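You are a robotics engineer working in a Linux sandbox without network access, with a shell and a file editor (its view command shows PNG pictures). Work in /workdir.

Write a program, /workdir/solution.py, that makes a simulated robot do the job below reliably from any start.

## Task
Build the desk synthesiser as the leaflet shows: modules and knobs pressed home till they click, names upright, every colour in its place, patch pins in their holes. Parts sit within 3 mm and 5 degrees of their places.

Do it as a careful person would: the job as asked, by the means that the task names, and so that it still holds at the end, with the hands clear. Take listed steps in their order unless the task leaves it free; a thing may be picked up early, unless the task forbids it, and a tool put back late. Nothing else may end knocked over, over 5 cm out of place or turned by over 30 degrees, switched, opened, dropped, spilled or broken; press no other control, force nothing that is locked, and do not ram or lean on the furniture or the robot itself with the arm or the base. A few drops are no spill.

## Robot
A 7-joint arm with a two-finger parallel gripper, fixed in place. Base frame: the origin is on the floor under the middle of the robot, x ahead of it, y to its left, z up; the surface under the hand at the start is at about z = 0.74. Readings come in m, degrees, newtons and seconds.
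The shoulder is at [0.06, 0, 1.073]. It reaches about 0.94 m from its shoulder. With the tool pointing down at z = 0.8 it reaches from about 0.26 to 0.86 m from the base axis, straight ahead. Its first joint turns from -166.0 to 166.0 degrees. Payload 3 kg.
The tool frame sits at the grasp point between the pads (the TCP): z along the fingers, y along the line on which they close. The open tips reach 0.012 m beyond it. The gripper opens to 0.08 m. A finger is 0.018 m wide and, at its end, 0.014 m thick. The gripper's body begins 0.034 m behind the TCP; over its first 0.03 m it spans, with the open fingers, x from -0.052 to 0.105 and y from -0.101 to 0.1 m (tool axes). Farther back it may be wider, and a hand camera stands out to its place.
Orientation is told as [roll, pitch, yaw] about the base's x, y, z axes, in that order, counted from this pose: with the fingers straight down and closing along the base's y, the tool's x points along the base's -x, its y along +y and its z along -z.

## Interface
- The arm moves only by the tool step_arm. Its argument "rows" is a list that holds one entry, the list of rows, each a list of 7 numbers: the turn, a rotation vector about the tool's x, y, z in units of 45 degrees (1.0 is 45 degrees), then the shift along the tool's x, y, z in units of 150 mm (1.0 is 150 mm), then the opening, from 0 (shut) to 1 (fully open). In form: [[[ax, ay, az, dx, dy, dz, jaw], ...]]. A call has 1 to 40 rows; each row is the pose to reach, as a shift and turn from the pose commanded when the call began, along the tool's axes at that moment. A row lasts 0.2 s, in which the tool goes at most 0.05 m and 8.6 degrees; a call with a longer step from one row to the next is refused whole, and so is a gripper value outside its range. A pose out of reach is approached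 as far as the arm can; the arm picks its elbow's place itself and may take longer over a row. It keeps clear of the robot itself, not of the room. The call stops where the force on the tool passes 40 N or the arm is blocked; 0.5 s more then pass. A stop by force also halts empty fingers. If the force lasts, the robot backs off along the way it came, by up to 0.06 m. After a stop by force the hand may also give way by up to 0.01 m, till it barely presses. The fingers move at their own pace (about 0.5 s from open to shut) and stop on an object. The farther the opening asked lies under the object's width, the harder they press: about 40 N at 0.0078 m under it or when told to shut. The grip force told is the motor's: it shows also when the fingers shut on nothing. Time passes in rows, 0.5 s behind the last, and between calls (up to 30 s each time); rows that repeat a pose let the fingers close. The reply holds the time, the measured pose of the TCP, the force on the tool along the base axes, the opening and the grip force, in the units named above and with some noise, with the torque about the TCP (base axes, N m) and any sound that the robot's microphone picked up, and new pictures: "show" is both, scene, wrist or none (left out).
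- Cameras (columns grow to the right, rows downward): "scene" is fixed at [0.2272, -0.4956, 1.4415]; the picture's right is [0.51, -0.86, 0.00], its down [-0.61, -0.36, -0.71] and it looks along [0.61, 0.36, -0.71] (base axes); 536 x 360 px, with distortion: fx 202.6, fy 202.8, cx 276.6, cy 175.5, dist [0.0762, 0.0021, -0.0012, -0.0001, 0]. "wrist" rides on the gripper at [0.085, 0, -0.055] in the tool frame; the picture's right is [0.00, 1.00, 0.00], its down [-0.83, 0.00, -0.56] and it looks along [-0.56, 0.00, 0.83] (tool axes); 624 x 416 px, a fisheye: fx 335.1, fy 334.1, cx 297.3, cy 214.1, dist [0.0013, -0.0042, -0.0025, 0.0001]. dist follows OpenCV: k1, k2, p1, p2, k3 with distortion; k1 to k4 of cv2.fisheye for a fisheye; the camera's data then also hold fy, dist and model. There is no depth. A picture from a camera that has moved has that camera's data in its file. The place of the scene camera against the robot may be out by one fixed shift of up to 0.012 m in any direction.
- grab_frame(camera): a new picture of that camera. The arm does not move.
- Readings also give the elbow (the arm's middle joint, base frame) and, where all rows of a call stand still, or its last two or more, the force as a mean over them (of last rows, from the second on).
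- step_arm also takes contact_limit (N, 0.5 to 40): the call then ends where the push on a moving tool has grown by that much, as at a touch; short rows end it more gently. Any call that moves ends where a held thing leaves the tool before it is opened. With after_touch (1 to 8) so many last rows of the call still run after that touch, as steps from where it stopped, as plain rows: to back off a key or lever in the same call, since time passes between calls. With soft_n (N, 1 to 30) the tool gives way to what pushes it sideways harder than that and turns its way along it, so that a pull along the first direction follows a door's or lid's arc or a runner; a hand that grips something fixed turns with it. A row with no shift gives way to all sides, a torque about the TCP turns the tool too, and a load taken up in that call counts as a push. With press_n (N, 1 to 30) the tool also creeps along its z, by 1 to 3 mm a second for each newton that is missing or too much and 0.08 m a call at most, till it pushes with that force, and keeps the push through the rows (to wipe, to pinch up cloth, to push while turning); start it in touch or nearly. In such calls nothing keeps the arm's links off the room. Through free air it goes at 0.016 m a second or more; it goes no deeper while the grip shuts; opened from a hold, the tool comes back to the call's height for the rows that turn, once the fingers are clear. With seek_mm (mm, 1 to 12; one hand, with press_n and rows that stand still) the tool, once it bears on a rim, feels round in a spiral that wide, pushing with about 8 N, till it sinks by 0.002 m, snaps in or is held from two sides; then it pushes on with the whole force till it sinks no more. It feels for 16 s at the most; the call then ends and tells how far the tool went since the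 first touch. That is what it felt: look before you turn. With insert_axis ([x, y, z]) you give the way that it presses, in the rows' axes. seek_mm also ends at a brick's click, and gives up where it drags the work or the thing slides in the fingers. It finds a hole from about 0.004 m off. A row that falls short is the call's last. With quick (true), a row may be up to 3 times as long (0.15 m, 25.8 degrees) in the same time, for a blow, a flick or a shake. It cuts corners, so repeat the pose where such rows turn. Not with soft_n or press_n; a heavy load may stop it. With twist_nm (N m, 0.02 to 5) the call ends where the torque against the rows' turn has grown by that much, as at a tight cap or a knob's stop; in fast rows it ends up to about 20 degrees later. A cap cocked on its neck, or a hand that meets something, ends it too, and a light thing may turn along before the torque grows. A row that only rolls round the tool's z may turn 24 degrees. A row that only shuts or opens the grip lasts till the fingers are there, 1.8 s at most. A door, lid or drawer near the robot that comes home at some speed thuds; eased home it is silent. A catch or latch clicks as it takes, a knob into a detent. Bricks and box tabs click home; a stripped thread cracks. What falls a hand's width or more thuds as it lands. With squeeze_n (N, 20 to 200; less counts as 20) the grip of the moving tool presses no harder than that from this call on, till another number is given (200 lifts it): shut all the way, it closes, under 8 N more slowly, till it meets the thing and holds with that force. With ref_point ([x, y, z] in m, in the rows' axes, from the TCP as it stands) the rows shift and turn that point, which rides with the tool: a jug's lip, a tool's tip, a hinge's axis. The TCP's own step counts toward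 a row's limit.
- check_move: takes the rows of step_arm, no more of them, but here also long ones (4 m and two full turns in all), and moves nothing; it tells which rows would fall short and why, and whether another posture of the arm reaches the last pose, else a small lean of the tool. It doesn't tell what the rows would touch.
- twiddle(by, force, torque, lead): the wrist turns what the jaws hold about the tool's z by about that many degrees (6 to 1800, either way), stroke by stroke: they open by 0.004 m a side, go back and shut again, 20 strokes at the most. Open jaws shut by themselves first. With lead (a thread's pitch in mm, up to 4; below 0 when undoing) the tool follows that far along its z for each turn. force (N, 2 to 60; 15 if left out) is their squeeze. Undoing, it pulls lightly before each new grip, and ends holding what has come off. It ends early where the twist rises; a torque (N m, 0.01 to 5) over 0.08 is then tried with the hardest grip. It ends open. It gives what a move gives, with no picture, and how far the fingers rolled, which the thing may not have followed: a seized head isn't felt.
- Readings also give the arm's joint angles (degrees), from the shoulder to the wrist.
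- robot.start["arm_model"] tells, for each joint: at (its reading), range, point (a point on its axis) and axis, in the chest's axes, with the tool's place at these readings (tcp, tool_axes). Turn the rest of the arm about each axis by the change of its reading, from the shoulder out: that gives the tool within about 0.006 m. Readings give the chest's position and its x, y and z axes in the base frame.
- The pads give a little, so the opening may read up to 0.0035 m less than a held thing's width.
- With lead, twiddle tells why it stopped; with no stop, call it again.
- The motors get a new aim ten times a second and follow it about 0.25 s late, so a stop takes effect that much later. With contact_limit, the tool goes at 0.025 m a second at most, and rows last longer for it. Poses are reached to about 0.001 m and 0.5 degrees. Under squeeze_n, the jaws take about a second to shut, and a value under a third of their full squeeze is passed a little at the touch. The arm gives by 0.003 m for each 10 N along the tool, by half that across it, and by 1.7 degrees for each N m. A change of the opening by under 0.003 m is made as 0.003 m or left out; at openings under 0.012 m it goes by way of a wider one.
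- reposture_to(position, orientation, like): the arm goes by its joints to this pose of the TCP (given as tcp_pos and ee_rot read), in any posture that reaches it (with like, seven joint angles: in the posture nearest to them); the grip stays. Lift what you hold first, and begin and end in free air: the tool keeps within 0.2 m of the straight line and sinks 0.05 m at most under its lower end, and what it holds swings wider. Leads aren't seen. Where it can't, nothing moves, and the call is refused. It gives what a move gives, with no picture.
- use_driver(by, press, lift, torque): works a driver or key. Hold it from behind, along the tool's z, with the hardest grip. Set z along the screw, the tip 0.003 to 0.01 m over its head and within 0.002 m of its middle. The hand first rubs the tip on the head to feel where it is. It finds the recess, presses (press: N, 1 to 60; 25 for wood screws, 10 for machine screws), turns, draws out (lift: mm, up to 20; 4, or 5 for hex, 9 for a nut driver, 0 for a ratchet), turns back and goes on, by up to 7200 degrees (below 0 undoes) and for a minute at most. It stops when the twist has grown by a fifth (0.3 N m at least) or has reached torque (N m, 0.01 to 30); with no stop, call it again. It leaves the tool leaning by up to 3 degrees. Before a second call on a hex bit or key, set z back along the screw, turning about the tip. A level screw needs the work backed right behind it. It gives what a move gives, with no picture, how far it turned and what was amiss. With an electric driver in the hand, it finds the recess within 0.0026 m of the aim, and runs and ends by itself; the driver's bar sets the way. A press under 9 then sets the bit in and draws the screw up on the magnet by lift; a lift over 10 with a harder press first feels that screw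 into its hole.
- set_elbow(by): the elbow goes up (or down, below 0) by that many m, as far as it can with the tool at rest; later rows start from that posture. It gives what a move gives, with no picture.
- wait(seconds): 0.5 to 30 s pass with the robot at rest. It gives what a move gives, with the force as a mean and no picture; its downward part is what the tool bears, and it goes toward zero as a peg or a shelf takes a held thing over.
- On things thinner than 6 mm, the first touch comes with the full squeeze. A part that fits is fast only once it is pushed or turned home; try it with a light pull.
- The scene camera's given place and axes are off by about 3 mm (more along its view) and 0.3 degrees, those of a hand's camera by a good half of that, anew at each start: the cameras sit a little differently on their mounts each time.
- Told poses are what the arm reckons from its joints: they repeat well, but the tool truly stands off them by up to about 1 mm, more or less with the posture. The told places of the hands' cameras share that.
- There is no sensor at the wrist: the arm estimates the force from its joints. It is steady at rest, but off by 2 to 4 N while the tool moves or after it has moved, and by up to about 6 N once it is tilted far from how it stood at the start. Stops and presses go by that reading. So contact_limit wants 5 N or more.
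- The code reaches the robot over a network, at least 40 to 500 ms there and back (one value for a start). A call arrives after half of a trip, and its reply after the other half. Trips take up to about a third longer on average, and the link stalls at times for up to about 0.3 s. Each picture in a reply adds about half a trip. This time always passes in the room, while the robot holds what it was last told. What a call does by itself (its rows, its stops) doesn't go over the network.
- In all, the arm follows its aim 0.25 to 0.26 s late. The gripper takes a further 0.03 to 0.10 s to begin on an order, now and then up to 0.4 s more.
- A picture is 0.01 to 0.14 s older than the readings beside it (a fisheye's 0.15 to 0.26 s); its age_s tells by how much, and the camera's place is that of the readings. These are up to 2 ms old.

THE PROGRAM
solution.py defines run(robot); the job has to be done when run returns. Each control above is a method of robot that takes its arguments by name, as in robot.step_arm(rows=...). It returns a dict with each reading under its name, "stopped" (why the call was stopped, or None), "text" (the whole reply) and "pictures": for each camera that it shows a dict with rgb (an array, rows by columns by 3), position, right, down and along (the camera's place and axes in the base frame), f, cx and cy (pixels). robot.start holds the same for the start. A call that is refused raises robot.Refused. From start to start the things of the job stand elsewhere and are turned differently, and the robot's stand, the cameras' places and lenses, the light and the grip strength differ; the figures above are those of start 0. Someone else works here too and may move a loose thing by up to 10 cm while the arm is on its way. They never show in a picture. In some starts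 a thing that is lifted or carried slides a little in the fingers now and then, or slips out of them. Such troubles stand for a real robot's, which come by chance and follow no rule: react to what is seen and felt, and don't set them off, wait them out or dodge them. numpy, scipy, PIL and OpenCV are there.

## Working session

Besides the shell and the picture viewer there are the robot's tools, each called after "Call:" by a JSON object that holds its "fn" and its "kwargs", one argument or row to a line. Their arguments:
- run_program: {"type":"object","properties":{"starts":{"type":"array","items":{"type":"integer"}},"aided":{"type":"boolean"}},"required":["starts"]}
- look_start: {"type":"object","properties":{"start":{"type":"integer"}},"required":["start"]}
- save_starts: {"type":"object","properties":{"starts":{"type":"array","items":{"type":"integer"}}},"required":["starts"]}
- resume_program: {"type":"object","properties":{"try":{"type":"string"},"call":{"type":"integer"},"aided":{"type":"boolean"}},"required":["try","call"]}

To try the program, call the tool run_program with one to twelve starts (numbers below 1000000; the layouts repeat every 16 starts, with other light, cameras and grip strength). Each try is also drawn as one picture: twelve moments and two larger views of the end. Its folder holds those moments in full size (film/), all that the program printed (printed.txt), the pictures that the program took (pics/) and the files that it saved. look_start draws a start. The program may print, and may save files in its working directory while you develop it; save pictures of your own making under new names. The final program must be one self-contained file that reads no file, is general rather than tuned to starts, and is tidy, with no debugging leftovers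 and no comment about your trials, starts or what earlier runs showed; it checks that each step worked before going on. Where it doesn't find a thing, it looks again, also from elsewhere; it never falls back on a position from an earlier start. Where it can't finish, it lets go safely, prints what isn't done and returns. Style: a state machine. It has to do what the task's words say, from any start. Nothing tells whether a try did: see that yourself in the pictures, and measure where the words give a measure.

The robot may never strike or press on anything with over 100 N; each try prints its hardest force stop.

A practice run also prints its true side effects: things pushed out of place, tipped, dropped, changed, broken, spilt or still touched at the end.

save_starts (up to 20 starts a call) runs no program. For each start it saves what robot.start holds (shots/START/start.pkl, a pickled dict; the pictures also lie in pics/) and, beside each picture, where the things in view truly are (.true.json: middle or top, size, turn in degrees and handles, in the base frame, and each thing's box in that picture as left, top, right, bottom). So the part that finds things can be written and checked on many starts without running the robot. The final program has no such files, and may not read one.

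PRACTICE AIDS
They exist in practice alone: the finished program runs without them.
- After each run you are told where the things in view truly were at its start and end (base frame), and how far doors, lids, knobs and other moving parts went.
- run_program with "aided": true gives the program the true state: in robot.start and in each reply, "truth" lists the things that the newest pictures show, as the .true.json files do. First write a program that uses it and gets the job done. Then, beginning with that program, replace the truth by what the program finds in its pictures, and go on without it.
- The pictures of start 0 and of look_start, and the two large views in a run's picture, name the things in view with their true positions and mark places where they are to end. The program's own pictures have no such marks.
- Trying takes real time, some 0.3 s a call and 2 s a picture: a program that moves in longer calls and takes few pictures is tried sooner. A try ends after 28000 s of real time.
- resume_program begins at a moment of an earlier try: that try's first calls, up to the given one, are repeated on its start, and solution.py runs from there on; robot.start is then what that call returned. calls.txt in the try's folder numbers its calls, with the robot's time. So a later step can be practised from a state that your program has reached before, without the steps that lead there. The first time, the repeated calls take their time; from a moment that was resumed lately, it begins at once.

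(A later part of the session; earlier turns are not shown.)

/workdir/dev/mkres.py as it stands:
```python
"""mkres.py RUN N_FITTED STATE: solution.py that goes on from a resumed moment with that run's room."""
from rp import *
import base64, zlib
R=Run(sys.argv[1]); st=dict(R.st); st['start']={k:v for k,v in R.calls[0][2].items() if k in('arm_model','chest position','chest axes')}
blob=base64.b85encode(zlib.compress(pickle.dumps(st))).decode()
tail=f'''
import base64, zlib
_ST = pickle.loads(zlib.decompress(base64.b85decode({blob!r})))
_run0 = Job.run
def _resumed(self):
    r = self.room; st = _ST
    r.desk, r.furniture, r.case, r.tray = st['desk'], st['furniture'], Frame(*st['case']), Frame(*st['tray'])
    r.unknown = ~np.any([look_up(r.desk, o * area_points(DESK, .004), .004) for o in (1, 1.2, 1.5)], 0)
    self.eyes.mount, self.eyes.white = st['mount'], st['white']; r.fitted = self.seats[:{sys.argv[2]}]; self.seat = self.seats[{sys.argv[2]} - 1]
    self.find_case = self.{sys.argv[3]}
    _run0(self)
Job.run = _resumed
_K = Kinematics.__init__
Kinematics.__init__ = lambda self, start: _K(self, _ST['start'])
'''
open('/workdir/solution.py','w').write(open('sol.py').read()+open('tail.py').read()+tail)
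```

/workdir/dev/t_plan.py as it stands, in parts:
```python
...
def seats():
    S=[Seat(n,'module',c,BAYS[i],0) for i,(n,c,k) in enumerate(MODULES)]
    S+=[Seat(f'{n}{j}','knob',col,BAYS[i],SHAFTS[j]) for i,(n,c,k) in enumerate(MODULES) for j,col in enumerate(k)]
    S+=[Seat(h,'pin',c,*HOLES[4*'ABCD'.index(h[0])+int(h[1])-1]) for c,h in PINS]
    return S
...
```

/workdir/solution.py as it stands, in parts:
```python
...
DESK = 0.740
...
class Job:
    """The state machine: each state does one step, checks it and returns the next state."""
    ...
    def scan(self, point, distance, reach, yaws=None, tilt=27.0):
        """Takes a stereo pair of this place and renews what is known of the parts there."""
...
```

Call:
{"fn": "run_program", "kwargs": {
  "starts": [152,161,162,163,164,165]
}}

```text
start 152: the program ran to its end; ended at 889 s after 340 calls; force stops 1, the hardest at 40 N; side effects: none; picture: runs/033_start152/film.png
truly, at the start (base frame, m): synthesiser case middle [0.481, 0.405, 0.762], turned -102.0 degrees; patch pin middle [0.752, 0.343, 0.746], turned 115.0 degrees; patch pin middle [0.732, 0.147, 0.752], turned -94.0 degrees; patch pin middle [0.759, 0.157, 0.752], turned -121.0 degrees; patch pin middle [0.699, 0.351, 0.746], turned -28.0 degrees; patch pin middle [0.82, 0.205, 0.764], turned -45.0 degrees; patch pin middle [0.737, 0.386, 0.746], turned -63.0 degrees; oscillator module middle [0.335, 0.683, 0.769], turned -46.0 degrees; filter module middle [0.28, 0.525, 0.769], turned -46.0 degrees; envelope module middle [0.283, 0.737, 0.769], turned -46.0 degrees; echo module middle [0.175, 0.632, 0.769], turned -46.0 degrees; output module middle [0.387, 0.629, 0.769], turned -46.0 degrees; round knob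 middle [0.663, 0.174, 0.754], turned 69.0 degrees; round knob middle [0.689, 0.119, 0.754], turned 99.0 degrees; round knob middle [0.651, 0.0, 0.748], turned 97.0 degrees; round knob middle [0.633, 0.159, 0.754], turned 45.0 degrees
truly, at the end (base frame, m): synthesiser case middle [0.481, 0.404, 0.762], turned -102.0 degrees; patch pin middle [0.453, 0.275, 0.783], turned -169.0 degrees; patch pin middle [0.484, 0.313, 0.783], turned -147.0 degrees; patch pin middle [0.437, 0.302, 0.783], turned -146.0 degrees; patch pin middle [0.406, 0.263, 0.783], turned 3.0 degrees; patch pin middle [0.47, 0.249, 0.783], turned 171.0 degrees; patch pin middle [0.419, 0.327, 0.783], turned 66.0 degrees; oscillator module middle [0.511, 0.543, 0.777], turned -102.0 degrees; filter module middle [0.501, 0.498, 0.777], turned -102.0 degrees; envelope module middle [0.491, 0.453, 0.777], turned -102.0 degrees; echo module middle [0.482, 0.408, 0.777], turned -102.0 degrees; output module middle [0.472, 0.363, 0.777], turned -102.0 degrees; round knob middle [0.544, 0.536, 0.793], turned 72.0 degrees; round knob middle [0.525, 0.446, 0.793], turned 109.0 degrees; round knob middle [0.534, 0.491, 0.793], turned 123.0 degrees; round knob middle [0.478, 0.55, 0.793], turned 48.0 degrees
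fitted 20 calls 341 real 1358 MB 452 pops 0

start 161: the program ran to its end; ended at 1174 s after 467 calls; force stops 2, the hardest at 40 N; side effects: none; picture: runs/033_start161/film.png
truly, at the start (base frame, m): synthesiser case middle [0.517, 0.484, 0.762], turned -46.0 degrees; patch pin middle [0.723, 0.426, 0.746], turned 12.0 degrees; patch pin middle [0.739, 0.213, 0.752], turned 153.0 degrees; patch pin middle [0.767, 0.192, 0.752], turned 75.0 degrees; patch pin middle [0.775, 0.451, 0.746], turned -92.0 degrees; patch pin middle [0.649, 0.106, 0.754], turned 173.0 degrees; patch pin middle [0.691, 0.336, 0.752], turned 147.0 degrees; oscillator module middle [0.315, 0.732, 0.769], turned -45.0 degrees; filter module middle [0.262, 0.573, 0.769], turned -45.0 degrees; envelope module middle [0.262, 0.785, 0.769], turned -45.0 degrees; echo module middle [0.196, 0.631, 0.769], turned -13.0 degrees; output module middle [0.368, 0.679, 0.769], turned -45.0 degrees; round knob middle [0.528, 0.235, 0.748], turned -7.0 degrees; round knob middle [0.662, 0.17, 0.754], turned 102.0 degrees; round knob middle [0.882, 0.276, 0.748], turned 149.0 degrees; round knob middle [0.544, 0.301, 0.748], turned -81.0 degrees
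truly, at the end (base frame, m): synthesiser case middle [0.517, 0.484, 0.762], turned -46.0 degrees; patch pin middle [0.594, 0.436, 0.783], turned 74.0 degrees; patch pin middle [0.609, 0.389, 0.783], turned -121.0 degrees; patch pin middle [0.578, 0.389, 0.783], turned 103.0 degrees; patch pin middle [0.593, 0.343, 0.783], turned -147.0 degrees; patch pin middle [0.64, 0.389, 0.783], turned -150.0 degrees; patch pin middle [0.547, 0.39, 0.783], turned 140.0 degrees; oscillator module middle [0.418, 0.586, 0.777], turned -46.0 degrees; filter module middle [0.45, 0.553, 0.777], turned -46.0 degrees; envelope module middle [0.482, 0.52, 0.777], turned -46.0 degrees; echo module middle [0.514, 0.487, 0.777], turned -46.0 degrees; output module middle [0.546, 0.454, 0.777], turned -46.0 degrees; round knob middle [0.571, 0.477, 0.793], turned -9.0 degrees; round knob middle [0.394, 0.563, 0.793], turned 105.0 degrees; round knob middle [0.539, 0.511, 0.793], turned 156.0 degrees; round knob middle [0.507, 0.544, 0.793], turned -90.0 degrees
fitted 20 calls 468 real 1825 MB 452 pops 0 missed@122 gone@126 noentry@170 after_slip@298 noentry@417

start 162: the program ran to its end; ended at 1036 s after 426 calls; force stops 0; side effects: none; picture: runs/033_start162/film.png
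truly, at the start (base frame, m): synthesiser case middle [0.439, 0.305, 0.762], turned -122.0 degrees; patch pin middle [0.745, 0.26, 0.746], turned 27.0 degrees; patch pin middle [0.805, 0.057, 0.746], turned 130.0 degrees; patch pin middle [0.761, -0.039, 0.746], turned 85.0 degrees; patch pin middle [0.761, 0.197, 0.746], turned -73.0 degrees; patch pin middle [0.817, 0.1, 0.753], turned 67.0 degrees; patch pin middle [0.695, 0.194, 0.755], turned 150.0 degrees; oscillator module middle [0.301, 0.565, 0.769], turned -48.0 degrees; filter module middle [0.241, 0.408, 0.769], turned -48.0 degrees; envelope module middle [0.25, 0.62, 0.769], turned -48.0 degrees; echo module middle [0.177, 0.49, 0.769], turned -167.0 degrees; output module middle [0.351, 0.509, 0.769], turned -48.0 degrees; round knob middle [0.556, 0.041, 0.754], turned -174.0 degrees; round knob middle [0.587, -0.075, 0.748], turned -27.0 degrees; round knob middle [0.644, -0.073, 0.754], turned 97.0 degrees; round knob middle [0.66, 0.111, 0.754], turned 166.0 degrees
truly, at the end (base frame, m): synthesiser case middle [0.44, 0.305, 0.762], turned -122.0 degrees; patch pin middle [0.411, 0.218, 0.783], turned 179.0 degrees; patch pin middle [0.369, 0.194, 0.783], turned -134.0 degrees; patch pin middle [0.32, 0.198, 0.783], turned -167.0 degrees; patch pin middle [0.362, 0.224, 0.783], turned 164.0 degrees; patch pin middle [0.376, 0.163, 0.783], turned -140.0 degrees; patch pin middle [0.356, 0.254, 0.783], turned -58.0 degrees; oscillator module middle [0.516, 0.425, 0.777], turned -122.0 degrees; filter module middle [0.491, 0.386, 0.777], turned -122.0 degrees; envelope module middle [0.466, 0.347, 0.777], turned -122.0 degrees; echo module middle [0.442, 0.309, 0.777], turned -122.0 degrees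; output module middle [0.417, 0.27, 0.777], turned -122.0 degrees; round knob middle [0.544, 0.407, 0.793], turned -174.0 degrees; round knob middle [0.495, 0.329, 0.793], turned 16.0 degrees; round knob middle [0.438, 0.366, 0.793], turned 123.0 degrees; round knob middle [0.462, 0.404, 0.793], turned 132.0 degrees
fitted 20 calls 427 real 1468 MB 452 pops 0 unwind@51 unwind@310 unwind@398

start 163: the program ran to its end; ended at 1075 s after 403 calls; force stops 0; side effects: none; picture: runs/033_start163/film.png
truly, at the start (base frame, m): synthesiser case middle [0.504, 0.364, 0.762], turned 134.0 degrees; patch pin middle [0.757, 0.251, 0.754], turned 139.0 degrees; patch pin middle [0.785, 0.073, 0.746], turned 160.0 degrees; patch pin middle [0.711, 0.07, 0.752], turned -62.0 degrees; patch pin middle [0.743, 0.306, 0.746], turned 36.0 degrees; patch pin middle [0.785, 0.17, 0.764], turned -45.0 degrees; patch pin middle [0.823, 0.252, 0.746], turned 1.0 degrees; oscillator module middle [0.279, 0.626, 0.769], turned -45.0 degrees; filter module middle [0.226, 0.467, 0.769], turned -45.0 degrees; envelope module middle [0.226, 0.679, 0.769], turned -45.0 degrees; echo module middle [0.158, 0.547, 0.769], turned 82.0 degrees; output module middle [0.332, 0.573, 0.769], turned -45.0 degrees; round knob middle [0.505, 0.19, 0.748], turned -142.0 degrees; round knob middle [0.842, 0.176, 0.748], turned 98.0 degrees; round knob middle [0.62, -0.001, 0.754], turned 57.0 degrees; round knob middle [0.545, 0.174, 0.748], turned -112.0 degrees
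truly, at the end (base frame, m): synthesiser case middle [0.504, 0.364, 0.762], turned 134.0 degrees; patch pin middle [0.412, 0.459, 0.783], turned 94.0 degrees; patch pin middle [0.427, 0.413, 0.783], turned -167.0 degrees; patch pin middle [0.429, 0.506, 0.783], turned -74.0 degrees; patch pin middle [0.443, 0.459, 0.783], turned -31.0 degrees; patch pin middle [0.475, 0.458, 0.783], turned -77.0 degrees; patch pin middle [0.382, 0.46, 0.783], turned 89.0 degrees; oscillator module middle [0.602, 0.261, 0.777], turned 134.0 degrees; filter module middle [0.57, 0.295, 0.777], turned 134.0 degrees; envelope module middle [0.538, 0.328, 0.777], turned 134.0 degrees; echo module middle [0.506, 0.361, 0.777], turned 134.0 degrees; output module middle [0.475, 0.395, 0.777], turned 134.0 degrees; round knob middle [0.577, 0.238, 0.793], turned -143.0 degrees; round knob middle [0.513, 0.305, 0.793], turned 135.0 degrees; round knob middle [0.545, 0.271, 0.793], turned 55.0 degrees; round knob middle [0.626, 0.285, 0.793], turned -111.0 degrees
fitted 20 calls 404 real 1680 MB 449 pops 0 after_slip@70 noentry@320

start 164: the program ran to its end; ended at 1101 s after 427 calls; force stops 0; side effects: none; picture: runs/033_start164/film.png
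truly, at the start (base frame, m): synthesiser case middle [0.494, 0.369, 0.762], turned -44.0 degrees; patch pin middle [0.718, 0.28, 0.752], turned 135.0 degrees; patch pin middle [0.73, 0.173, 0.752], turned 57.0 degrees; patch pin middle [0.707, 0.445, 0.746], turned 37.0 degrees; patch pin middle [0.733, 0.327, 0.756], turned -146.0 degrees; oscillator module middle [0.315, 0.661, 0.769], turned -45.0 degrees; filter module middle [0.262, 0.502, 0.769], turned -45.0 degrees; envelope module middle [0.262, 0.714, 0.769], turned -45.0 degrees; echo module middle [0.161, 0.571, 0.769], turned 14.0 degrees; output module middle [0.368, 0.608, 0.769], turned -45.0 degrees; round knob middle [0.646, 0.204, 0.754], turned -10.0 degrees; round knob middle [0.668, 0.124, 0.754], turned 45.0 degrees; round knob middle [0.672, 0.068, 0.754], turned 88.0 degrees; round knob middle [0.504, 0.182, 0.748], turned 170.0 degrees; round knob middle [0.633, 0.088, 0.754], turned 45.0 degrees; round knob middle [0.753, 0.107, 0.754], turned 51.0 degrees
truly, at the end (base frame, m): synthesiser case middle [0.494, 0.369, 0.762], turned -44.0 degrees; patch pin middle [0.59, 0.277, 0.783], turned -121.0 degrees; patch pin middle [0.572, 0.324, 0.783], turned -147.0 degrees; patch pin middle [0.558, 0.276, 0.783], turned 166.0 degrees; patch pin middle [0.576, 0.231, 0.783], turned -180.0 degrees; patch pin middle [0.528, 0.275, 0.783], turned 32.0 degrees; patch pin middle [0.621, 0.277, 0.783], turned 1.0 degrees; oscillator module middle [0.392, 0.467, 0.777], turned -43.0 degrees; filter module middle [0.425, 0.435, 0.777], turned -43.0 degrees; envelope module middle [0.458, 0.403, 0.777], turned -43.0 degrees; echo module middle [0.492, 0.371, 0.777], turned -44.0 degrees; output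 module middle [0.525, 0.34, 0.777], turned -44.0 degrees; round knob middle [0.415, 0.492, 0.793], turned -12.0 degrees; round knob middle [0.369, 0.442, 0.793], turned 46.0 degrees; round knob middle [0.515, 0.396, 0.793], turned 89.0 degrees; round knob middle [0.482, 0.428, 0.793], turned 168.0 degrees
fitted 20 calls 428 real 1723 MB 452 pops 0 after_slip@75 search_again@214 nudge@374 nudge@383 nudge@392

start 165: the program ran to its end; ended at 1139 s after 414 calls; force stops 0; side effects: none; picture: runs/033_start165/film.png
truly, at the start (base frame, m): synthesiser case middle [0.481, 0.347, 0.762], turned 69.0 degrees; patch pin middle [0.734, 0.297, 0.746], turned -174.0 degrees; patch pin middle [0.855, 0.085, 0.746], turned 135.0 degrees; patch pin middle [0.81, 0.052, 0.746], turned -18.0 degrees; patch pin middle [0.703, 0.261, 0.746], turned 84.0 degrees; patch pin middle [0.696, -0.002, 0.752], turned -20.0 degrees; patch pin middle [0.822, 0.252, 0.746], turned -117.0 degrees; oscillator module middle [0.32, 0.597, 0.769], turned -43.0 degrees; filter module middle [0.273, 0.436, 0.769], turned -43.0 degrees; envelope module middle [0.265, 0.648, 0.769], turned -43.0 degrees; echo module middle [0.186, 0.507, 0.769], turned -46.0 degrees; output module middle [0.375, 0.546, 0.769], turned -43.0 degrees; round knob middle [0.501, 0.085, 0.748], turned -30.0 degrees; round knob middle [0.654, 0.059, 0.754], turned 155.0 degrees; round knob middle [0.703, -0.098, 0.748], turned -123.0 degrees; round knob middle [0.59, 0.18, 0.748], turned -27.0 degrees
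truly, at the end (base frame, m): synthesiser case middle [0.481, 0.346, 0.762], turned 69.0 degrees; patch pin middle [0.493, 0.436, 0.783], turned 22.0 degrees; patch pin middle [0.529, 0.469, 0.783], turned -159.0 degrees; patch pin middle [0.578, 0.474, 0.783], turned -158.0 degrees; patch pin middle [0.542, 0.441, 0.783], turned -148.0 degrees; patch pin middle [0.554, 0.413, 0.783], turned -37.0 degrees; patch pin middle [0.516, 0.498, 0.783], turned 42.0 degrees; oscillator module middle [0.43, 0.214, 0.777], turned 68.0 degrees; filter module middle [0.447, 0.257, 0.777], turned 69.0 degrees; envelope module middle [0.463, 0.3, 0.777], turned 68.0 degrees; echo module middle [0.48, 0.343, 0.777], turned 69.0 degrees; output module middle [0.497, 0.386, 0.777], turned 69.0 degrees; round knob middle [0.398, 0.226, 0.793], turned -36.0 degrees; round knob middle [0.462, 0.202, 0.793], turned 150.0 degrees; round knob middle [0.495, 0.287, 0.793], turned -139.0 degrees; round knob middle [0.432, 0.312, 0.793], turned -32.0 degrees
fitted 20 calls 415 real 1747 MB 452 pops 0 missed@198 gone@201 noentry@238
```

```bash
cd /workdir/dev; python mkres.py 032_start152 0 resumed; cat >> ../solution.py <<'E'
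def _st(self):
    self.seats = self.seats[:5]; self.seat = self.seats[0]
    under = np.array([.353, .668, DESK]); self.lost_at = [under]
    self.scan(under, 0.27, 0.17)
    return self.choose
Job.resumed = _st
E
tail -22 ../solution.py | cut -c1-160; sed -n 1,60p tail.py | cut -c1-170
```

```text
    pickle.dump(dict(mount=job.eyes.mount, white=job.eyes.white, desk=job.room.desk, furniture=job.room.furniture, case=job.room.case and job.room.case.row, tra
    print('fitted', len(job.room.fitted), 'calls', len(px.calls), 'real', round(time.time() - t0), 'MB', __import__('resource').getrusage(0).ru_maxrss // 1024, 

import base64, zlib
_ST = pickle.loads(zlib.decompress(base64.b85decode('c%1FsZH#62K_2kkWSw9uij*jdqN)uM{jwquQ5pp#oX&!qj+(7gu#|=upV;g5nBB(SHM_GaE<{3Y9mnk=TIGh9@S!bD1u4Q&(|#~eu_glX0f
_run0 = Job.run
def _resumed(self):
    r = self.room; st = _ST
    r.desk, r.furniture, r.case, r.tray = st['desk'], st['furniture'], Frame(*st['case']), Frame(*st['tray'])
    r.unknown = ~np.any([look_up(r.desk, o * area_points(DESK, .004), .004) for o in (1, 1.2, 1.5)], 0)
    self.eyes.mount, self.eyes.white = st['mount'], st['white']; r.fitted = self.seats[:0]; self.seat = self.seats[0 - 1]
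    self.find_case = self.resumed
    _run0(self)
Job.run = _resumed
_K = Kinematics.__init__
Kinematics.__init__ = lambda self, start: _K(self, _ST['start'])
def _st(self):
    self.seats = self.seats[:5]; self.seat = self.seats[0]
    under = np.array([.353, .668, DESK]); self.lost_at = [under]
    self.scan(under, 0.27, 0.17)
    return self.choose
Job.resumed = _st


# ---- dev tail ----
import pickle, time, traceback, functools
np.set_printoptions(suppress=True, precision=4, linewidth=200)
LOG, NOTES = [], []
QUIET = ('clock', 'tcp_pos', 'ee_rot', 'wrist_force', 'moment', 'grip_width', 'finger_force', 'joint angles', 'elbow', 'chest position', 'chest axes', 'mean force', "join
def strip(r):
    r = dict(r); r['pictures'] = {k: {a: b for a, b in v.items() if a != 'rgb'} for k, v in r.get('pictures', {}).items()}; return r
class Proxy:
    def __init__(s, robot):
        s.r, s.start, s.Refused, s.calls = robot, robot.start, robot.Refused, [('start', {}, strip(robot.start))]
    def __getattr__(s, name):
        def call(**kw):
            try: r = getattr(s.r, name)(**kw)
            except s.Refused as e:
                s.calls.append((name, kw, str(e))); LOG.append(f'    #{len(s.calls)-1} REFUSED {e}'); raise
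            s.calls.append((name, kw, strip(r)))
            extra = [l for l in r['text'].split('\n') if l.split(':')[0] not in QUIET and 'picture' not in l[:12]]
            o = ' '.join(f'{k}={v}' for k, v in kw.items() if k in ('contact_limit', 'press_n', 'seek_mm')) + (' PIC' if r.get('pictures') else '')
            LOG.append(f"    #{len(s.calls)-1} {name[:4]} n{len(kw.get('rows',[[]])[0])} {o} t{r['clock']:.0f} {r['tcp_pos']} F{r['wrist_force']} w{r['grip_width']} {r['s
            return r
        return call
def pp(p): return p and f'{p.colour} {p.kind} {p.centre.round(4)} ax{p.axis.round(2)} q{p.quality:.2f} f{p.failures}' + (f' slant {p.slant:.0f} yaw {p.frame.yaw:.0f}' if 
def traced(name, fn):
    @functools.wraps(fn)
    def g(self, *a, **k):
        LOG.append(f'{name} [{self.seat and self.seat.name} try {self.seat and self.seat.tries}]'); t0 = time.process_time()
        if name in ('after_slip', 'back_off', 'search_again', 'press_home', 'give_up_part', 'nudge', 'adopt'): NOTES.append(f'{name}@{len(self.arm.robot.calls)}')
        try: r = fn(self, *a, **k)
        except (Slipped, Hindered) as e: LOG.append(f'  !! {e!r}'); raise
        if name in ('inspect', 'choose'): LOG.append(f'  part {pp(self.part)}')
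        if name == 'inspect' and r.__name__ == 'choose': NOTES.append(f'gone@{len(self.arm.robot.calls)}')
        if name == 'grip' and r.__name__ == 'inspect': NOTES.append(f'missed@{len(self.arm.robot.calls)}')
        if name == 'insert' and r.__name__ == 'set_down': NOTES.append(f'noentry@{len(self.arm.robot.calls)}')
        if name == 'insert': LOG.append(f'  held off{self.grasp.offset.round(4)}')
        if name == 'check' and self.seat not in self.room.fitted: NOTES.append(f'unseen@{len(self.arm.robot.calls)}')
        if name == 'plan' and self.grasp: g_ = self.grasp; LOG.append(f'  grasp {g_.pose.place.round(4)} yaw {g_.pose.yaw:.0f} tilt {g_.pose.tilt:.0f} bank {g_.pose.bank:
        if name in ('calibrate', 'check'): LOG.append(f'  case {self.room.case.row} mount {self.eyes.mount}')
        if name in ('find_parts', 'search_again', 'after_slip'): LOG.append(f'  tray {self.room.tray.row}'); LOG.extend('  loose ' + pp(p) for p in sorted(self.room.loose
        if time.process_time() - t0 > 4: LOG.append(f'  cpu {time.process_time() - t0:.0f}')
        return r
    return g
for _n in 'find_case calibrate find_parts search_again choose inspect adopt give_up_part plan nudge grip insert press_home check set_down after_slip back_off review finis
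    if hasattr(Job, _n): setattr(Job, _n, traced(_n, getattr(Job, _n)))
_unwind = Pilot.unwind
def _u(self, goal): NOTES.append(f'unwind@{len(self.arm.robot.calls)}'); return _unwind(self, goal)
Pilot.unwind = _u
_ft = Eyes.follow_tray
def _f(self, views):
    old = self.room.tray; _ft(self, views)
    if self.room.tray is not old: LOG.append(f'  tray shifted {(self.room.tray.row - old.row).round(4)}')
Eyes.follow_tray = _f
def run(robot):
    px = Proxy(robot); job = Job(px); t0 = time.time()
    try: job.run()
    except Exception: LOG.append(traceback.format_exc()); print(traceback.format_exc()[-700:])
    open('log.txt', 'w').write('\n'.join(LOG) + '\n'); pickle.dump(px.calls, open('calls.pkl', 'wb'))
    pickle.dump(dict(mount=job.eyes.mount, white=job.eyes.white, desk=job.room.desk, furniture=job.room.furniture, case=job.room.case and job.room.case.row, tray=job.room
    print('fitted', len(job.room.fitted), 'calls', len(px.calls), 'real', round(time.time() - t0), 'MB', __import__('resource').getrusage(0).ru_maxrss // 1024, 'pops', jo
```

Call:
{"fn": "resume_program", "kwargs": {
  "try": "032_start152",
  "call": 41
}}

```text
start 152: the program ran to its end; ended at 1471 s after 300 calls; force stops 2, the hardest at 40 N; side effects: none; picture: runs/034_start152/film.png
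truly, at the start (base frame, m): synthesiser case middle [0.481, 0.405, 0.762], turned -102.0 degrees; patch pin middle [0.752, 0.343, 0.746], turned 115.0 degrees; patch pin middle [0.732, 0.147, 0.752], turned -94.0 degrees; patch pin middle [0.759, 0.157, 0.752], turned -121.0 degrees; patch pin middle [0.699, 0.351, 0.746], turned -28.0 degrees; patch pin middle [0.82, 0.205, 0.764], turned -45.0 degrees; patch pin middle [0.737, 0.386, 0.746], turned -63.0 degrees; oscillator module middle [0.335, 0.683, 0.769], turned -46.0 degrees; filter module middle [0.28, 0.525, 0.769], turned -46.0 degrees; envelope module middle [0.283, 0.737, 0.769], turned -46.0 degrees; echo module middle [0.175, 0.632, 0.769], turned -46.0 degrees; output module middle [0.387, 0.629, 0.769], turned -46.0 degrees; round knob middle [0.663, 0.174, 0.754], turned 69.0 degrees; round knob middle [0.689, 0.119, 0.754], turned 99.0 degrees; round knob middle [0.651, 0.0, 0.748], turned 97.0 degrees; round knob middle [0.633, 0.159, 0.754], turned 45.0 degrees
truly, at the end (base frame, m): synthesiser case middle [0.493, 0.392, 0.762], turned -107.0 degrees; patch pin middle [0.752, 0.343, 0.746], turned 115.0 degrees; patch pin middle [0.732, 0.147, 0.752], turned -94.0 degrees; patch pin middle [0.699, 0.351, 0.746], turned -28.0 degrees; patch pin middle [0.737, 0.386, 0.746], turned -63.0 degrees; oscillator module middle [0.536, 0.528, 0.777], turned -107.0 degrees; filter module middle [0.522, 0.484, 0.777], turned -108.0 degrees; envelope module middle [0.508, 0.44, 0.777], turned -107.0 degrees; echo module middle [0.494, 0.396, 0.777], turned -107.0 degrees; output module middle [0.48, 0.352, 0.777], turned -107.0 degrees; round knob middle [0.663, 0.174, 0.754], turned 69.0 degrees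; round knob middle [0.689, 0.119, 0.754], turned 99.0 degrees; round knob middle [0.651, 0.0, 0.748], turned 97.0 degrees; round knob middle [0.633, 0.159, 0.754], turned 45.0 degrees; round knob middle [0.633, 0.088, 0.754], turned 45.0 degrees; round knob middle [0.566, 0.196, 0.748], turned 135.0 degrees
truly, parts that move: kitchen scale tare button slides from 0 (shut) to 2 (open) mm: -0 at the start, -0 to -0 on the way, -0 at the end
fitted 5 calls 301 real 2034 MB 281 pops 0 nudge@7 gone@13 search_again@13 gone@37 nudge@41 gone@49 nudge@53 gone@61 nudge@65 gone@71 gone@73 search_again@73 noentry@107 press_home@155 unseen@164 missed@182 missed@189 missed@196 missed@201 gone@224 search_again@224 after_slip@267 gone@275 nudge@279
```

```bash
cd /workdir; grep -v "^    #\|  cpu\|  tray\|^choose" runs/034_start152/log.txt | grep -v "loose \(orange\|blue\|green\|black\)" | cut -c1-150 | head -150
```

```text
  part silver module [0.3497 0.6825 0.7709] ax[ 0.6  -0.79 -0.11] q0.54 f0 slant 84 yaw -143
inspect [oscillator module try 0]
  part silver module [0.3497 0.6825 0.768 ] ax[ 0.6  -0.79 -0.11] q0.50 f0 slant 84 yaw 37
plan [oscillator module try 1]
nudge [oscillator module try 1]
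inspect [oscillator module try 1]
  part silver module [0.3687 0.6573 0.768 ] ax[ 0.6  -0.79 -0.11] q0.50 f0 slant 84 yaw 37
  part silver module [0.3687 0.6573 0.768 ] ax[ 0.6  -0.79 -0.11] q0.50 f0 slant 84 yaw 37
search_again [oscillator module try 2]
  loose silver module [0.3697 0.6583 0.7714] ax[ 0.62 -0.77 -0.11] q0.52 f0 slant 84 yaw 39
  loose silver module [0.4523 0.251  0.822 ] ax[ 0.92  0.34 -0.21] q0.54 f0 slant 78 yaw -63
  part silver module [0.4523 0.251  0.822 ] ax[ 0.92  0.34 -0.21] q0.54 f0 slant 78 yaw -63
inspect [oscillator module try 5]
  part silver module [0.4523 0.251  0.822 ] ax[ 0.92  0.34 -0.21] q0.54 f0 slant 78 yaw -63
  part silver module [0.3697 0.6583 0.7714] ax[ 0.62 -0.77 -0.11] q0.52 f0 slant 84 yaw 39
inspect [oscillator module try 6]
  part silver module [0.3708 0.6595 0.7687] ax[ 0.63 -0.77 -0.11] q0.50 f0 slant 84 yaw 40
plan [oscillator module try 7]
nudge [oscillator module try 7]
inspect [oscillator module try 7]
  part silver module [0.3909 0.6352 0.7687] ax[ 0.63 -0.77 -0.11] q0.50 f0 slant 84 yaw 40
  part silver module [0.3831 0.6505 0.7731] ax[ 0.61 -0.77 -0.19] q0.54 f0 slant 79 yaw 38
inspect [oscillator module try 8]
  part silver module [0.3845 0.6507 0.7706] ax[ 0.62 -0.76 -0.18] q0.52 f0 slant 79 yaw 39
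plan [oscillator module try 9]
nudge [oscillator module try 9]
inspect [oscillator module try 9]
  part silver module [0.4042 0.6262 0.7706] ax[ 0.62 -0.76 -0.18] q0.52 f0 slant 79 yaw 39
  part silver module [0.3958 0.6484 0.7718] ax[ 0.61 -0.76 -0.22] q0.51 f0 slant 77 yaw 39
inspect [oscillator module try 10]
  part silver module [0.396 0.649 0.772] ax[ 0.62 -0.75 -0.24] q0.54 f0 slant 76 yaw 39
plan [oscillator module try 11]
nudge [oscillator module try 11]
inspect [oscillator module try 11]
  part silver module [0.4159 0.6246 0.772 ] ax[ 0.62 -0.75 -0.24] q0.54 f0 slant 76 yaw 39
  part silver module [0.4353 0.2392 0.8458] ax[-0.72  0.64 -0.27] q0.50 f0 slant 74 yaw -143
inspect [oscillator module try 12]
  part silver module [0.4353 0.2392 0.8458] ax[-0.72  0.64 -0.27] q0.50 f0 slant 74 yaw -143
  part silver module [0.4353 0.2392 0.8458] ax[-0.72  0.64 -0.27] q0.50 f0 slant 74 yaw -143
search_again [oscillator module try 13]
  loose silver module [0.4177 0.636  0.7709] ax[ 0.6  -0.77 -0.22] q0.54 f0 slant 77 yaw -141
  part blue module [0.3061 0.498  0.7744] ax[-0. -0. -1.] q0.75 f0 slant 0 yaw 39
inspect [filter module try 0]
  part blue module [0.3064 0.4987 0.7738] ax[-0. -0. -1.] q0.77 f0 slant 0 yaw 38
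plan [filter module try 1]
  grasp [0.3064 0.4987 0.7888] yaw -142 tilt 0 bank 0 open 0.019 c[0.    0.    0.015] lean -0 v2.57 -> [0.5007 0.4957 0.782 ]
grip [filter module try 1]
insert [filter module try 1]
  held off[-0.0001 -0.     -0.0004]
set_down [filter module try 1]
inspect [filter module try 1]
  part blue module [0.307  0.498  0.7753] ax[-0. -0. -1.] q0.76 f1 slant 0 yaw 39
plan [filter module try 2]
  grasp [0.307  0.498  0.7903] yaw -141 tilt 0 bank 0 open 0.019 c[0.    0.    0.015] lean -0 v2.57 -> [0.5244 0.4835 0.782 ]
grip [filter module try 2]
insert [filter module try 2]
  held off[ 0.     -0.      0.0001]
check [filter module try 2]
  case [  0.4933   0.3919   0.78   252.4276] mount [-0.     -0.0014 -0.0013 -0.0024 -0.     -0.0017]
  part orange module [0.3291 0.7078 0.7746] ax[-0. -0. -1.] q0.74 f0 slant 0 yaw 38
inspect [envelope module try 0]
  part orange module [0.3293 0.7081 0.7736] ax[-0. -0. -1.] q0.75 f0 slant 0 yaw 39
plan [envelope module try 1]
  grasp [0.3293 0.7081 0.7886] yaw -141 tilt 0 bank 0 open 0.019 c[0.    0.    0.015] lean -0 v2.57 -> [0.5084 0.4395 0.782 ]
grip [envelope module try 1]
insert [envelope module try 1]
  held off[0.0001 0.     0.0001]
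check [envelope module try 1]
  case [  0.4932   0.3912   0.78   252.6296] mount [-0.     -0.0014 -0.0013 -0.0024 -0.     -0.0017]
  part green module [0.2115 0.6147 0.7722] ax[-0. -0. -1.] q0.74 f0 slant 0 yaw 38
inspect [echo module try 0]
  part green module [0.2122 0.6155 0.7741] ax[-0. -0. -1.] q0.72 f0 slant 0 yaw 38
plan [echo module try 1]
  grasp [0.2122 0.6155 0.7891] yaw -142 tilt 0 bank 0 open 0.019 c[0.    0.    0.015] lean -0 v2.57 -> [0.4945 0.3954 0.782 ]
grip [echo module try 1]
insert [echo module try 1]
  held off[-0.     -0.     -0.0004]
press_home [echo module try 1]
check [echo module try 1]
  case [  0.4934   0.3914   0.78   252.637 ] mount [-0.     -0.0014 -0.0013 -0.0024 -0.     -0.0017]
  part green module [0.4921 0.396  0.7958] ax[ 0.21  0.   -0.98] q0.72 f0 slant 12 yaw -18
inspect [echo module try 1]
  part green module [0.4915 0.3961 0.796 ] ax[ 0.21 -0.   -0.98] q0.73 f0 slant 12 yaw -17
plan [echo module try 2]
  grasp [0.4884 0.3961 0.8107] yaw -197 tilt 11 bank -4 open 0.019 c[ 0.    -0.     0.015] lean 0 v2.50 -> [0.4948 0.3957 0.782 ]
grip [echo module try 2]
insert [echo module try 2]
  held off[-0.0001  0.      0.0001]
check [echo module try 2]
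  case [  0.4927   0.3911   0.78   252.5717] mount [-0.     -0.0014 -0.0013 -0.0024 -0.     -0.0017]
  part black module [0.4424 0.5885 0.7723] ax[-0. -0. -1.] q0.71 f0 slant 0 yaw 40
inspect [output module try 0]
  part black module [0.4427 0.5882 0.7724] ax[-0. -0. -1.] q0.71 f0 slant 0 yaw 39
plan [output module try 1]
  grasp [0.4427 0.5882 0.7874] yaw -141 tilt 0 bank 0 open 0.019 c[0.    0.    0.015] lean -0 v2.57 -> [0.4805 0.3519 0.782 ]
grip [output module try 1]
inspect [output module try 1]
  part black module [0.4423 0.5888 0.7756] ax[-0. -0. -1.] q0.72 f1 slant 0 yaw 40
plan [output module try 2]
  grasp [0.4423 0.5888 0.7906] yaw 40 tilt 0 bank 0 open 0.019 c[0.    0.    0.015] lean -0 v2.57 -> [0.4805 0.3519 0.782 ]
grip [output module try 2]
inspect [output module try 2]
  part black module [0.4429 0.5876 0.7741] ax[-0. -0. -1.] q0.73 f2 slant 0 yaw 40
plan [output module try 3]
  grasp [0.4416 0.5866 0.7911] yaw -140 tilt -16 bank 0 open 0.019 c[ 0.0062 -0.      0.0159] lean -16 v2.22 -> [0.4805 0.3519 0.782 ]
grip [output module try 3]
inspect [output module try 3]
  part black module [0.442  0.5882 0.7753] ax[-0. -0. -1.] q0.71 f3 slant 0 yaw 40
plan [output module try 4]
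  grasp [0.4432 0.5892 0.7924] yaw -140 tilt 16 bank 0 open 0.019 c[-0.0062 -0.      0.0159] lean 16 v2.22 -> [0.4805 0.3519 0.782 ]
grip [output module try 4]
inspect [output module try 4]
  part black module [0.4428 0.5885 0.7752] ax[-0. -0. -1.] q0.64 f4 slant 0 yaw 40
plan [output module try 5]
  grasp [0.444  0.5895 0.7923] yaw 40 tilt -16 bank 0 open 0.019 c[ 0.0062 -0.      0.0159] lean -16 v2.22 -> [0.4805 0.3519 0.782 ]
grip [output module try 5]
insert [output module try 5]
  held off[ 0.0003 -0.      0.0002]
check [output module try 5]
  case [  0.493    0.3914   0.78   252.5007] mount [-0.     -0.0014 -0.0013 -0.0024 -0.     -0.0017]
  part black module [0.4428 0.5885 0.7752] ax[-0. -0. -1.] q0.64 f4 slant 0 yaw 40
review [output module try 5]
  part silver module [0.5643 0.6744 0.7799] ax[ 0.17  0.1  -0.98] q0.56 f0 slant 11 yaw 135
inspect [oscillator module try 7]
  part silver module [0.5643 0.6744 0.7799] ax[ 0.17  0.1  -0.98] q0.56 f0 slant 11 yaw 135
  part silver module [0.5643 0.6744 0.7799] ax[ 0.17  0.1  -0.98] q0.56 f0 slant 11 yaw 135
search_again [oscillator module try 8]
  loose silver module [0.4181 0.6355 0.7711] ax[ 0.63 -0.75 -0.21] q0.59 f0 slant 78 yaw 40
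  loose silver module [0.4702 0.3466 0.8255] ax[ 0.83  0.24 -0.5 ] q0.53 f0 slant 60 yaw 95
  part silver module [0.4181 0.6355 0.7711] ax[ 0.63 -0.75 -0.21] q0.59 f0 slant 78 yaw 40
inspect [oscillator module try 11]
  part silver module [0.4186 0.636  0.7717] ax[ 0.63 -0.74 -0.23] q0.53 f0 slant 76 yaw 40
plan [oscillator module try 12]
  grasp [0.4076 0.649  0.7774] yaw -230 tilt 32 bank -0 open 0.029 c[ 0.0114 -0.      0.0139] lean -44 v1.31 -> None
grip [oscillator module try 12]
set_down [oscillator module try 12]
inspect [oscillator module try 12]
  part silver module [0.3299 0.7067 0.7755] ax[-0. -0. -1.] q0.69 f0 slant 0 yaw 39
plan [oscillator module try 13]
  grasp [0.3299 0.7067 0.7905] yaw -141 tilt 0 bank 0 open 0.019 c[0.    0.    0.015] lean -0 v2.57 -> [0.5358 0.526  0.782 ]
grip [oscillator module try 13]
insert [oscillator module try 13]
  !! Slipped()
after_slip [oscillator module try 13]
  loose silver module [0.4702 0.3466 0.8255] ax[ 0.83  0.24 -0.5 ] q0.53 f0 slant 60 yaw 95
  loose silver module [0.3121 0.7369 0.7697] ax[ 0.63 -0.77 -0.09] q0.51 f0 slant 85 yaw -141
  part silver module [0.4702 0.3466 0.8255] ax[ 0.83  0.24 -0.5 ] q0.53 f0 slant 60 yaw 95
inspect [oscillator module try 13]
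  part silver module [0.4702 0.3466 0.8255] ax[ 0.83  0.24 -0.5 ] q0.53 f0 slant 60 yaw 95
  part silver module [0.4702 0.3466 0.8255] ax[ 0.83  0.24 -0.5 ] q0.53 f0 slant 60 yaw 95
```

```bash
cd /workdir; sed -n '/def nudging/,/^    def [a-z]*(self/p' src/45_plan.py | head -70; grep -n "    def " src/45_plan.py
```

```text
    def nudging(self, part):
        """Where to set the fingertips and how to shift them so that the part lies better; or None."""
        return self.toppling(part) if part.kind == 'module' else self.rolling(part)

    def rolling(self, part):
23:    def part(self, case):
42:    def centre(self):
47:    def axis(self):
52:    def lean(self):
101:    def __init__(self, kinematics, room, without=None):
105:    def comfort(self, places, axes):
113:    def grasps(self, part, skew=0.0, step=0.0016):
146:    def skewed_grasps(self, part):
152:    def fitting(self, grasp, home, slack=0.0):
172:    def direct(self, grasps, home):
184:    def touching(self, point, yaw):
192:    def spots(self):
205:    def berthing(self, grasp):
218:    def resting(self, grasp):
257:    def indirect(self, grasps):
270:    def nudging(self, part):
274:    def rolling(self, part):
292:    def toppling(self, module):
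```

```bash
cd /workdir; sed -n 28,151p src/45_plan.py; sed -n 184,310p src/45_plan.py
```

```text
        return Module(*place, name=heading(case.yaw + 90.0)) if self.kind == 'module' else Part(*place)


@dataclass
class Grasp:
    """A tool pose on a part; once it is held, offset tells how far off that pose the fingers closed."""
    pose: Pose
    opening: float
    width: float
    part: Part
    value: float
    offset: np.ndarray = None

    @cached_property
    def centre(self):
        """The part's centre in the tool's frame."""
        return (self.part.centre - self.pose.place) @ self.pose.axes

    @cached_property
    def axis(self):
        """The part's axis in the tool's frame."""
        return self.part.axis @ self.pose.axes

    @property
    def lean(self):
        """The tilt of the tool at which the part's axis points straight down."""
        return -math.degrees(math.atan2(self.axis[0], self.axis[2]))


def hold(part, places, axes, endwise):
    """How well the pads would cover the part, from 0 to 1, for each tool pose."""
    if part.kind == 'module':
        stations = -np.linspace(0.002, TAB_HEIGHT, 14)
    else:
        stations = np.arange(0.0005 - LENGTH[part.kind] / 2, LENGTH[part.kind] / 2, 0.001)
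    x, _, z = np.moveaxis((part.centre + np.outer(stations, part.axis) - places[:, None]) @ axes, -1, 0)
    depth = np.minimum(0.009 - np.abs(x), np.minimum(0.012 - z, z + 0.008))
    if endwise and part.kind != 'module':
        return 0.6 * ramp(depth.min(1), 0.0005, 0.005)
    return np.minimum(1.0, np.clip(depth, 0, 0.004).sum(1) / 0.048) * (0.6 if endwise else 1.0)


def tab_grips(module):
    """The ways to close on a module's tab, across it or end to end."""
    ways = []
    for turn, endwise in ((0, False), (180, False), (90, True), (270, True)):
        closing = module.axes @ heading(turn)
        yaw, square, bank = tool_angles(np.column_stack([np.cross(closing, module.axis), closing, module.axis]))
        least, most = (-88, 88) if endwise else (-32, 50)
        leans = np.append(TILTS - square, 0.0)
        leans = leans[(leans >= least) & (leans <= most) & (np.abs(square + leans) < 55)]
        if abs(bank) < 40 and module.slant < 97:
            ways.append((lattice(yaw, square + leans, bank), 2 * TAB_HALF[int(endwise)],
                         module.centre - 0.003 * module.axis, endwise))
    return ways


def grips(part, skew):
    """The ways to close on a part: the tool's angles, the width, where the tips end, whether end to end."""
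    if part.kind == 'module':
        return tab_grips(part)
    base = np.append(part.centre[:2], part.foot + (0.004 if part.standing else 0.0007))
    if part.standing:
        return [(lattice(np.arange(0, 360, 15), TILTS, 0.0), 2 * RADIUS[part.kind], base, False)]
    tip = TIP_LENGTH if part.kind == 'pin' else 0.0
    angles = lattice(part.frame.yaw + skew + np.array([0.0, 180.0]), TILTS, 0.0)
    return [(angles, 2 * RADIUS[part.kind], base, False),
            (angles + (90, 0, 0), LENGTH[part.kind] + tip, base + tip / 2 * part.axis * (1, 1, 0), True)]


class Planner:
    """Chooses how to take a part and where to bring it, for one state of the room."""

    def __init__(self, kinematics, room, without=None):
        self.kinematics, self.room = kinematics, room
        self.relief = Relief(room, without)

    def comfort(self, places, axes):
        """From 0 to 1 with the arm's ease in these poses, less for doubts; -inf where it can't."""
        joints, spare = self.kinematics.posture(places, axes)
        headroom = self.relief.headroom(self.kinematics.links(joints))
        doubt = self.relief.doubt(places, axes)
        ease = ramp(spare, 0, 20) - np.sqrt(ramp(doubt, 0, 0.3)) - ramp(headroom, 0.03, 0.005)
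        return np.where((spare > SPARE_DEGREES) & (headroom > 0.005), ease, -np.inf)

    def grasps(self, part, skew=0.0, step=0.0016):
        """The workable grasps of a part; closing jaws square it by the skew."""
        found, module = [], part.kind == 'module'
        upright, normal = module or part.standing, -part.axis if module else UP
        for angles, width, base, endwise in grips(part, skew):
            squaring = Rotation.from_euler('z', 0.0 if endwise else skew, degrees=True)
            squared = replace(part, axis=squaring.apply(part.axis))
            shifts = np.arange(-0.016, 0.0161, step)
            angles = np.repeat(angles, len(shifts), 0)
            axes = tool_axes(*angles.T)
            x, _, z = (normal @ axes).T
            places = (base + np.resize(shifts, len(axes))[:, None] * np.cross(axes[:, :, 1], normal)
                      + np.outer(0.009 * np.abs(x) - 0.012 * z, normal))
            ideal = hold(squared, places, axes, endwise).reshape(-1, len(shifts))
            keep = (ideal > np.maximum(LEAST_HOLD, 0.85 * upright * ideal.max(1, keepdims=True))).ravel()
            comfort = np.full(len(keep), -np.inf)
            if keep.any():
                comfort[keep] = self.comfort(places[keep], axes[keep])
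            angles, axes, places, comfort = (a[np.isfinite(comfort)] for a in (angles, axes, places, comfort))
            up = heading(angles[:, 0] + 90.0, angles[:, 2] + 90.0)
            lean = np.degrees(np.arccos(np.clip(-axes[:, :, 2] @ normal, -1, 1)))
            for play, bonus in ((0.007 if module and endwise else 0.010, 0.15), (0.005, 0.0)) if len(axes) else ():
                opening = width + play + (0.0 if endwise else 0.00035 * abs(skew))
                lows = [self.relief.lowest(places, axes, opening, width, margin) for margin in (0.001, 0.003)]
                tight, roomy = (places + np.maximum(low - places[:, 2], 0)[:, None] * up / up[:, 2:] for low in lows)
                firm, safe = (hold(squared, raised, axes, endwise) for raised in (tight, roomy))
                off_centre = np.linalg.norm(np.cross(part.centre - tight, axes[:, :, 2]), axis=1)
                value = (np.sqrt(firm) + np.sqrt(safe) + bonus + 0.5 * comfort - np.abs(angles[:, 1:]) @ (0.003, 0.01)
                         - upright * (10 * off_centre + 0.01 * lean) - 0.02 * abs(skew))
                found += [Grasp(Pose(tight[i], *angles[i]), opening, width, squared, value[i])
                          for i in np.flatnonzero(firm > LEAST_HOLD)]
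        return found

    def skewed_grasps(self, part):
        """Further grasps of a hemmed-in part, some of them square to the tray or the case."""
        squares = [(frame.yaw - part.frame.yaw + 45.0) % 90.0 - 45.0 for frame in (self.room.tray, self.room.case)]
        return [grasp for skew in (-24.0, -12.0, 12.0, 24.0, *squares) if abs(skew) <= 24.0
                for grasp in self.grasps(part, skew, step=0.0008)]

    def touching(self, point, yaw):
        """The easiest tool pose near this yaw that has the shut fingertips on the point."""
        turns, tilts = lattice(np.arange(-180.0, 180.0, 30.0), (0.0, -16.0, 16.0)).T
        axes = tool_axes(yaw + turns, tilts)
        places = point - lowest_edges(axes)
        best = (self.comfort(places, axes) - 0.02 * np.abs(tilts) - 0.001 * np.abs(turns)).argmax()
        return Pose(places[best], yaw + turns[best], tilts[best])

    def spots(self):
        """Free level places on the tray and on the desk beside it, the roomiest first."""
        room = self.room
        flat = lattice(np.arange(-0.06, 0.25, 0.02), np.arange(-0.12, 0.03, 0.02))
        flat[:, 0] *= np.sign(room.tray.local(room.case.at())[0])
        points = spread(room.tray.row, flat)
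        points[:, 2] = [room.ground_under(point) for point in points]
        free = self.relief.height(points, 0.028) < points[:, 2] + 0.001
        points = points[free & room.on_desk(points, -0.048) & (points[:, 2] < RIM)]
        space = sum(self.relief.height(points, margin) < points[:, 2] + 0.004 for margin in (0.04, 0.06, 0.075))
        reach = np.abs(self.kinematics.radius(points) - 0.55)
        return points[np.argsort(-space - 1.5 * (points[:, 2] > DESK) + 10 * reach)]

    def berthing(self, grasp):
        """Like resting, for a module: level, in a free place where a module has lain before."""
        options = []
        for berth in self.room.berths:
            if self.relief.height(berth.bulk(), 0.004).max() < berth.foot + 0.002:
                for way in (1, -1):
                    lying = replace(berth, colour=grasp.part.colour, name=way * berth.name)
                    pose, worth = self.fitting(grasp, lying, slack=30.0)
                    if np.isfinite(worth):
                        far = np.linalg.norm(pose.place - grasp.pose.place)
                        options.append((pose, lying, 1.0 - worth + far + abs(grasp.lean - pose.tilt) / 30))
        return min(options, key=lambda option: option[2], default=None)

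    def resting(self, grasp):
        """The best tool pose in which to put the held part down for a better grasp; or None.

        Gives the pose, the part as it will lie, and the cost of what is then still to do.
        """
        part = grasp.part
        if part.kind == 'module':
            return self.berthing(grasp)
        tilts = np.arange(-34.0, 51.0, 2.0)
        rises = np.degrees(np.arcsin(np.clip((tool_axes(0.0, tilts) @ grasp.axis)[:, 2], -1, 1)))
        attitudes = [(0.0, 0.5, 28.0), (90.0, 2.0, 3.0)] + [(-90.0, 0.0, 5.0)] * (part.kind == 'knob')
        costs = np.array([np.where(np.abs(rises - rise) <= slack, cost + np.abs(rises - rise) / 40, np.inf)
                          for rise, cost, slack in attitudes]) + np.abs(tilts) / 400
        attitude, index = np.unravel_index(costs.argmin(), costs.shape)
        spots = self.spots()[:12]
        if not np.isfinite(costs.min()) or not len(spots):
            return None
        rise, below = attitudes[attitude][0], depth_below(part.kind, math.sin(math.radians(rises[index])))
        which, yaws = lattice(np.arange(len(spots)), np.arange(0.0, 360.0, 20.0)).T
        ground, tilts = spots[which.astype(int)], np.full(len(yaws), tilts[index])
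        axes = tool_axes(yaws, tilts)
        places = ground + (below + 0.0007) * UP - axes @ grasp.centre
        fall = np.maximum(0, self.relief.lowest(places, axes, grasp.width + 0.008, grasp.width, 0.003) - places[:, 2])
        places[:, 2] += fall
        worth = np.where(fall < 0.006, 0.5 * self.comfort(places, axes) - 100 * fall - 0.03 * which, -np.inf)
        directions = heading(bearing(axes @ grasp.axis), rise)
        centres = ground + (RADIUS[part.kind] if rise == 0 else LENGTH[part.kind] / 2) * UP
        if rise == 0:
            next_places = ground + 0.0165 * UP - 0.005 * directions
            next_axes, *turned = (tool_axes(bearing(directions) + turn, 50.0) for turn in (180, 172, 188))
            blocked = np.max([self.relief.lowest(next_places, axes, 0.03, 0.012, 0.004) for axes in turned], 0)
            worth += np.maximum(self.comfort(next_places, next_axes), -3)
            worth -= 100 * np.maximum(blocked - next_places[:, 2], 0)
        best = worth.argmax()
        if not np.isfinite(worth[best]):
            return None
        lying = replace(part, centre=centres[best], axis=directions[best])
        return Pose(places[best], yaws[best], tilts[best]), lying, costs.min()

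    def indirect(self, grasps):
        """The best of these grasps with which the part can be put down elsewhere; or None."""
        best, best_value, tried = None, -np.inf, {}
        for grasp in grasps:
            if grasp.value <= best_value or len(tried) >= 12:
                break
            hang = (round(grasp.lean / 4), round(grasp.axis[1]), grasp.width)
            if hang not in tried:
                tried[hang] = self.resting(grasp)
            if tried[hang] and grasp.value - tried[hang][2] > best_value:
                best, best_value = grasp, grasp.value - tried[hang][2]
        return best

    def nudging(self, part):
        """Where to set the fingertips and how to shift them so that the part lies better; or None."""
        return self.toppling(part) if part.kind == 'module' else self.rolling(part)

    def rolling(self, part):
        """A pose of the shut fingertips on a lying part, and the shift that rolls it into the open."""
        along, crown = float(bearing(part.axis)), part.centre + RADIUS[part.kind] * UP
        way, yaws, tilts, behind = lattice((-90.0, 90.0), (along, along + 180.0), TILTS[np.abs(TILTS) < 35],
                                           np.arange(0.004, 0.0201, 0.002)).T
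        sides, axes = heading(along + way), tool_axes(yaws, tilts)
        steps = np.arange(0.0, 0.04, 0.002)
        ahead = part.centre + (RADIUS[part.kind] + steps)[:, None] * sides[:, None]
        open_way = np.cumprod(self.relief.height(ahead, 0.004) < part.foot + 0.005, 1).sum(1) * 0.002
        rolled = np.minimum(behind - 0.002, open_way)
        places, shifts = crown + (0.014 - behind)[:, None] * sides - lowest_edges(axes), 2 * rolled[:, None] * sides
        clear = np.all([self.relief.lowest(places + share * shifts, axes, 0.0, 0.0, 0.001) < places[:, 2]
                        for share in (0.0, 0.5, 1.0)], 0)
        worth = 100 * rolled + 50 * open_way + 0.5 * self.comfort(places, axes) - 0.01 * np.abs(tilts)
        worth[~clear | (rolled < 0.002)] = -np.inf
        best = worth.argmax()
        return (Pose(places[best], yaws[best], tilts[best]), shifts[best]) if np.isfinite(worth[best]) else None

    def toppling(self, module):
        """A pose of the open fingertips before an overturned module, and the shift that tips it back."""
        along, top = module.frame.yaw, module.bulk()[:, 2].max()
        way = heading(along + 90.0) * math.copysign(1, heading(along + 90.0) @ module.axis)
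        yaws, tilts, depths, gaps = lattice((along - 90.0, along + 90.0), TILTS[np.abs(TILTS) < 35],
                                            (0.013, 0.010, 0.007, 0.004), (0.035, 0.024, 0.016, 0.011, 0.007)).T
        axes = tool_axes(yaws, tilts)
        places = np.append(module.centre[:2], top) - np.outer(gaps, way) - np.outer(depths, UP) - lowest_edges(axes)
        shifts = np.outer(gaps + 0.028, way)
        stages = [(Relief(self.room), 0.0)] + [(self.relief, share) for share in (0.25, 0.5, 0.75, 1.0)]
        clear = np.all([relief.lowest(places + share * shifts, axes, FULL_OPENING, FULL_OPENING, 0.002) < places[:, 2]
                        for relief, share in stages], 0)
        worth = 0.5 * self.comfort(places, axes) + 10 * np.sqrt(depths) + 3 * gaps - 0.004 * np.abs(tilts)
        worth[~clear] = -np.inf
        best = worth.argmax()
        return (Pose(places[best], yaws[best], tilts[best]), shifts[best]) if np.isfinite(worth[best]) else None
```

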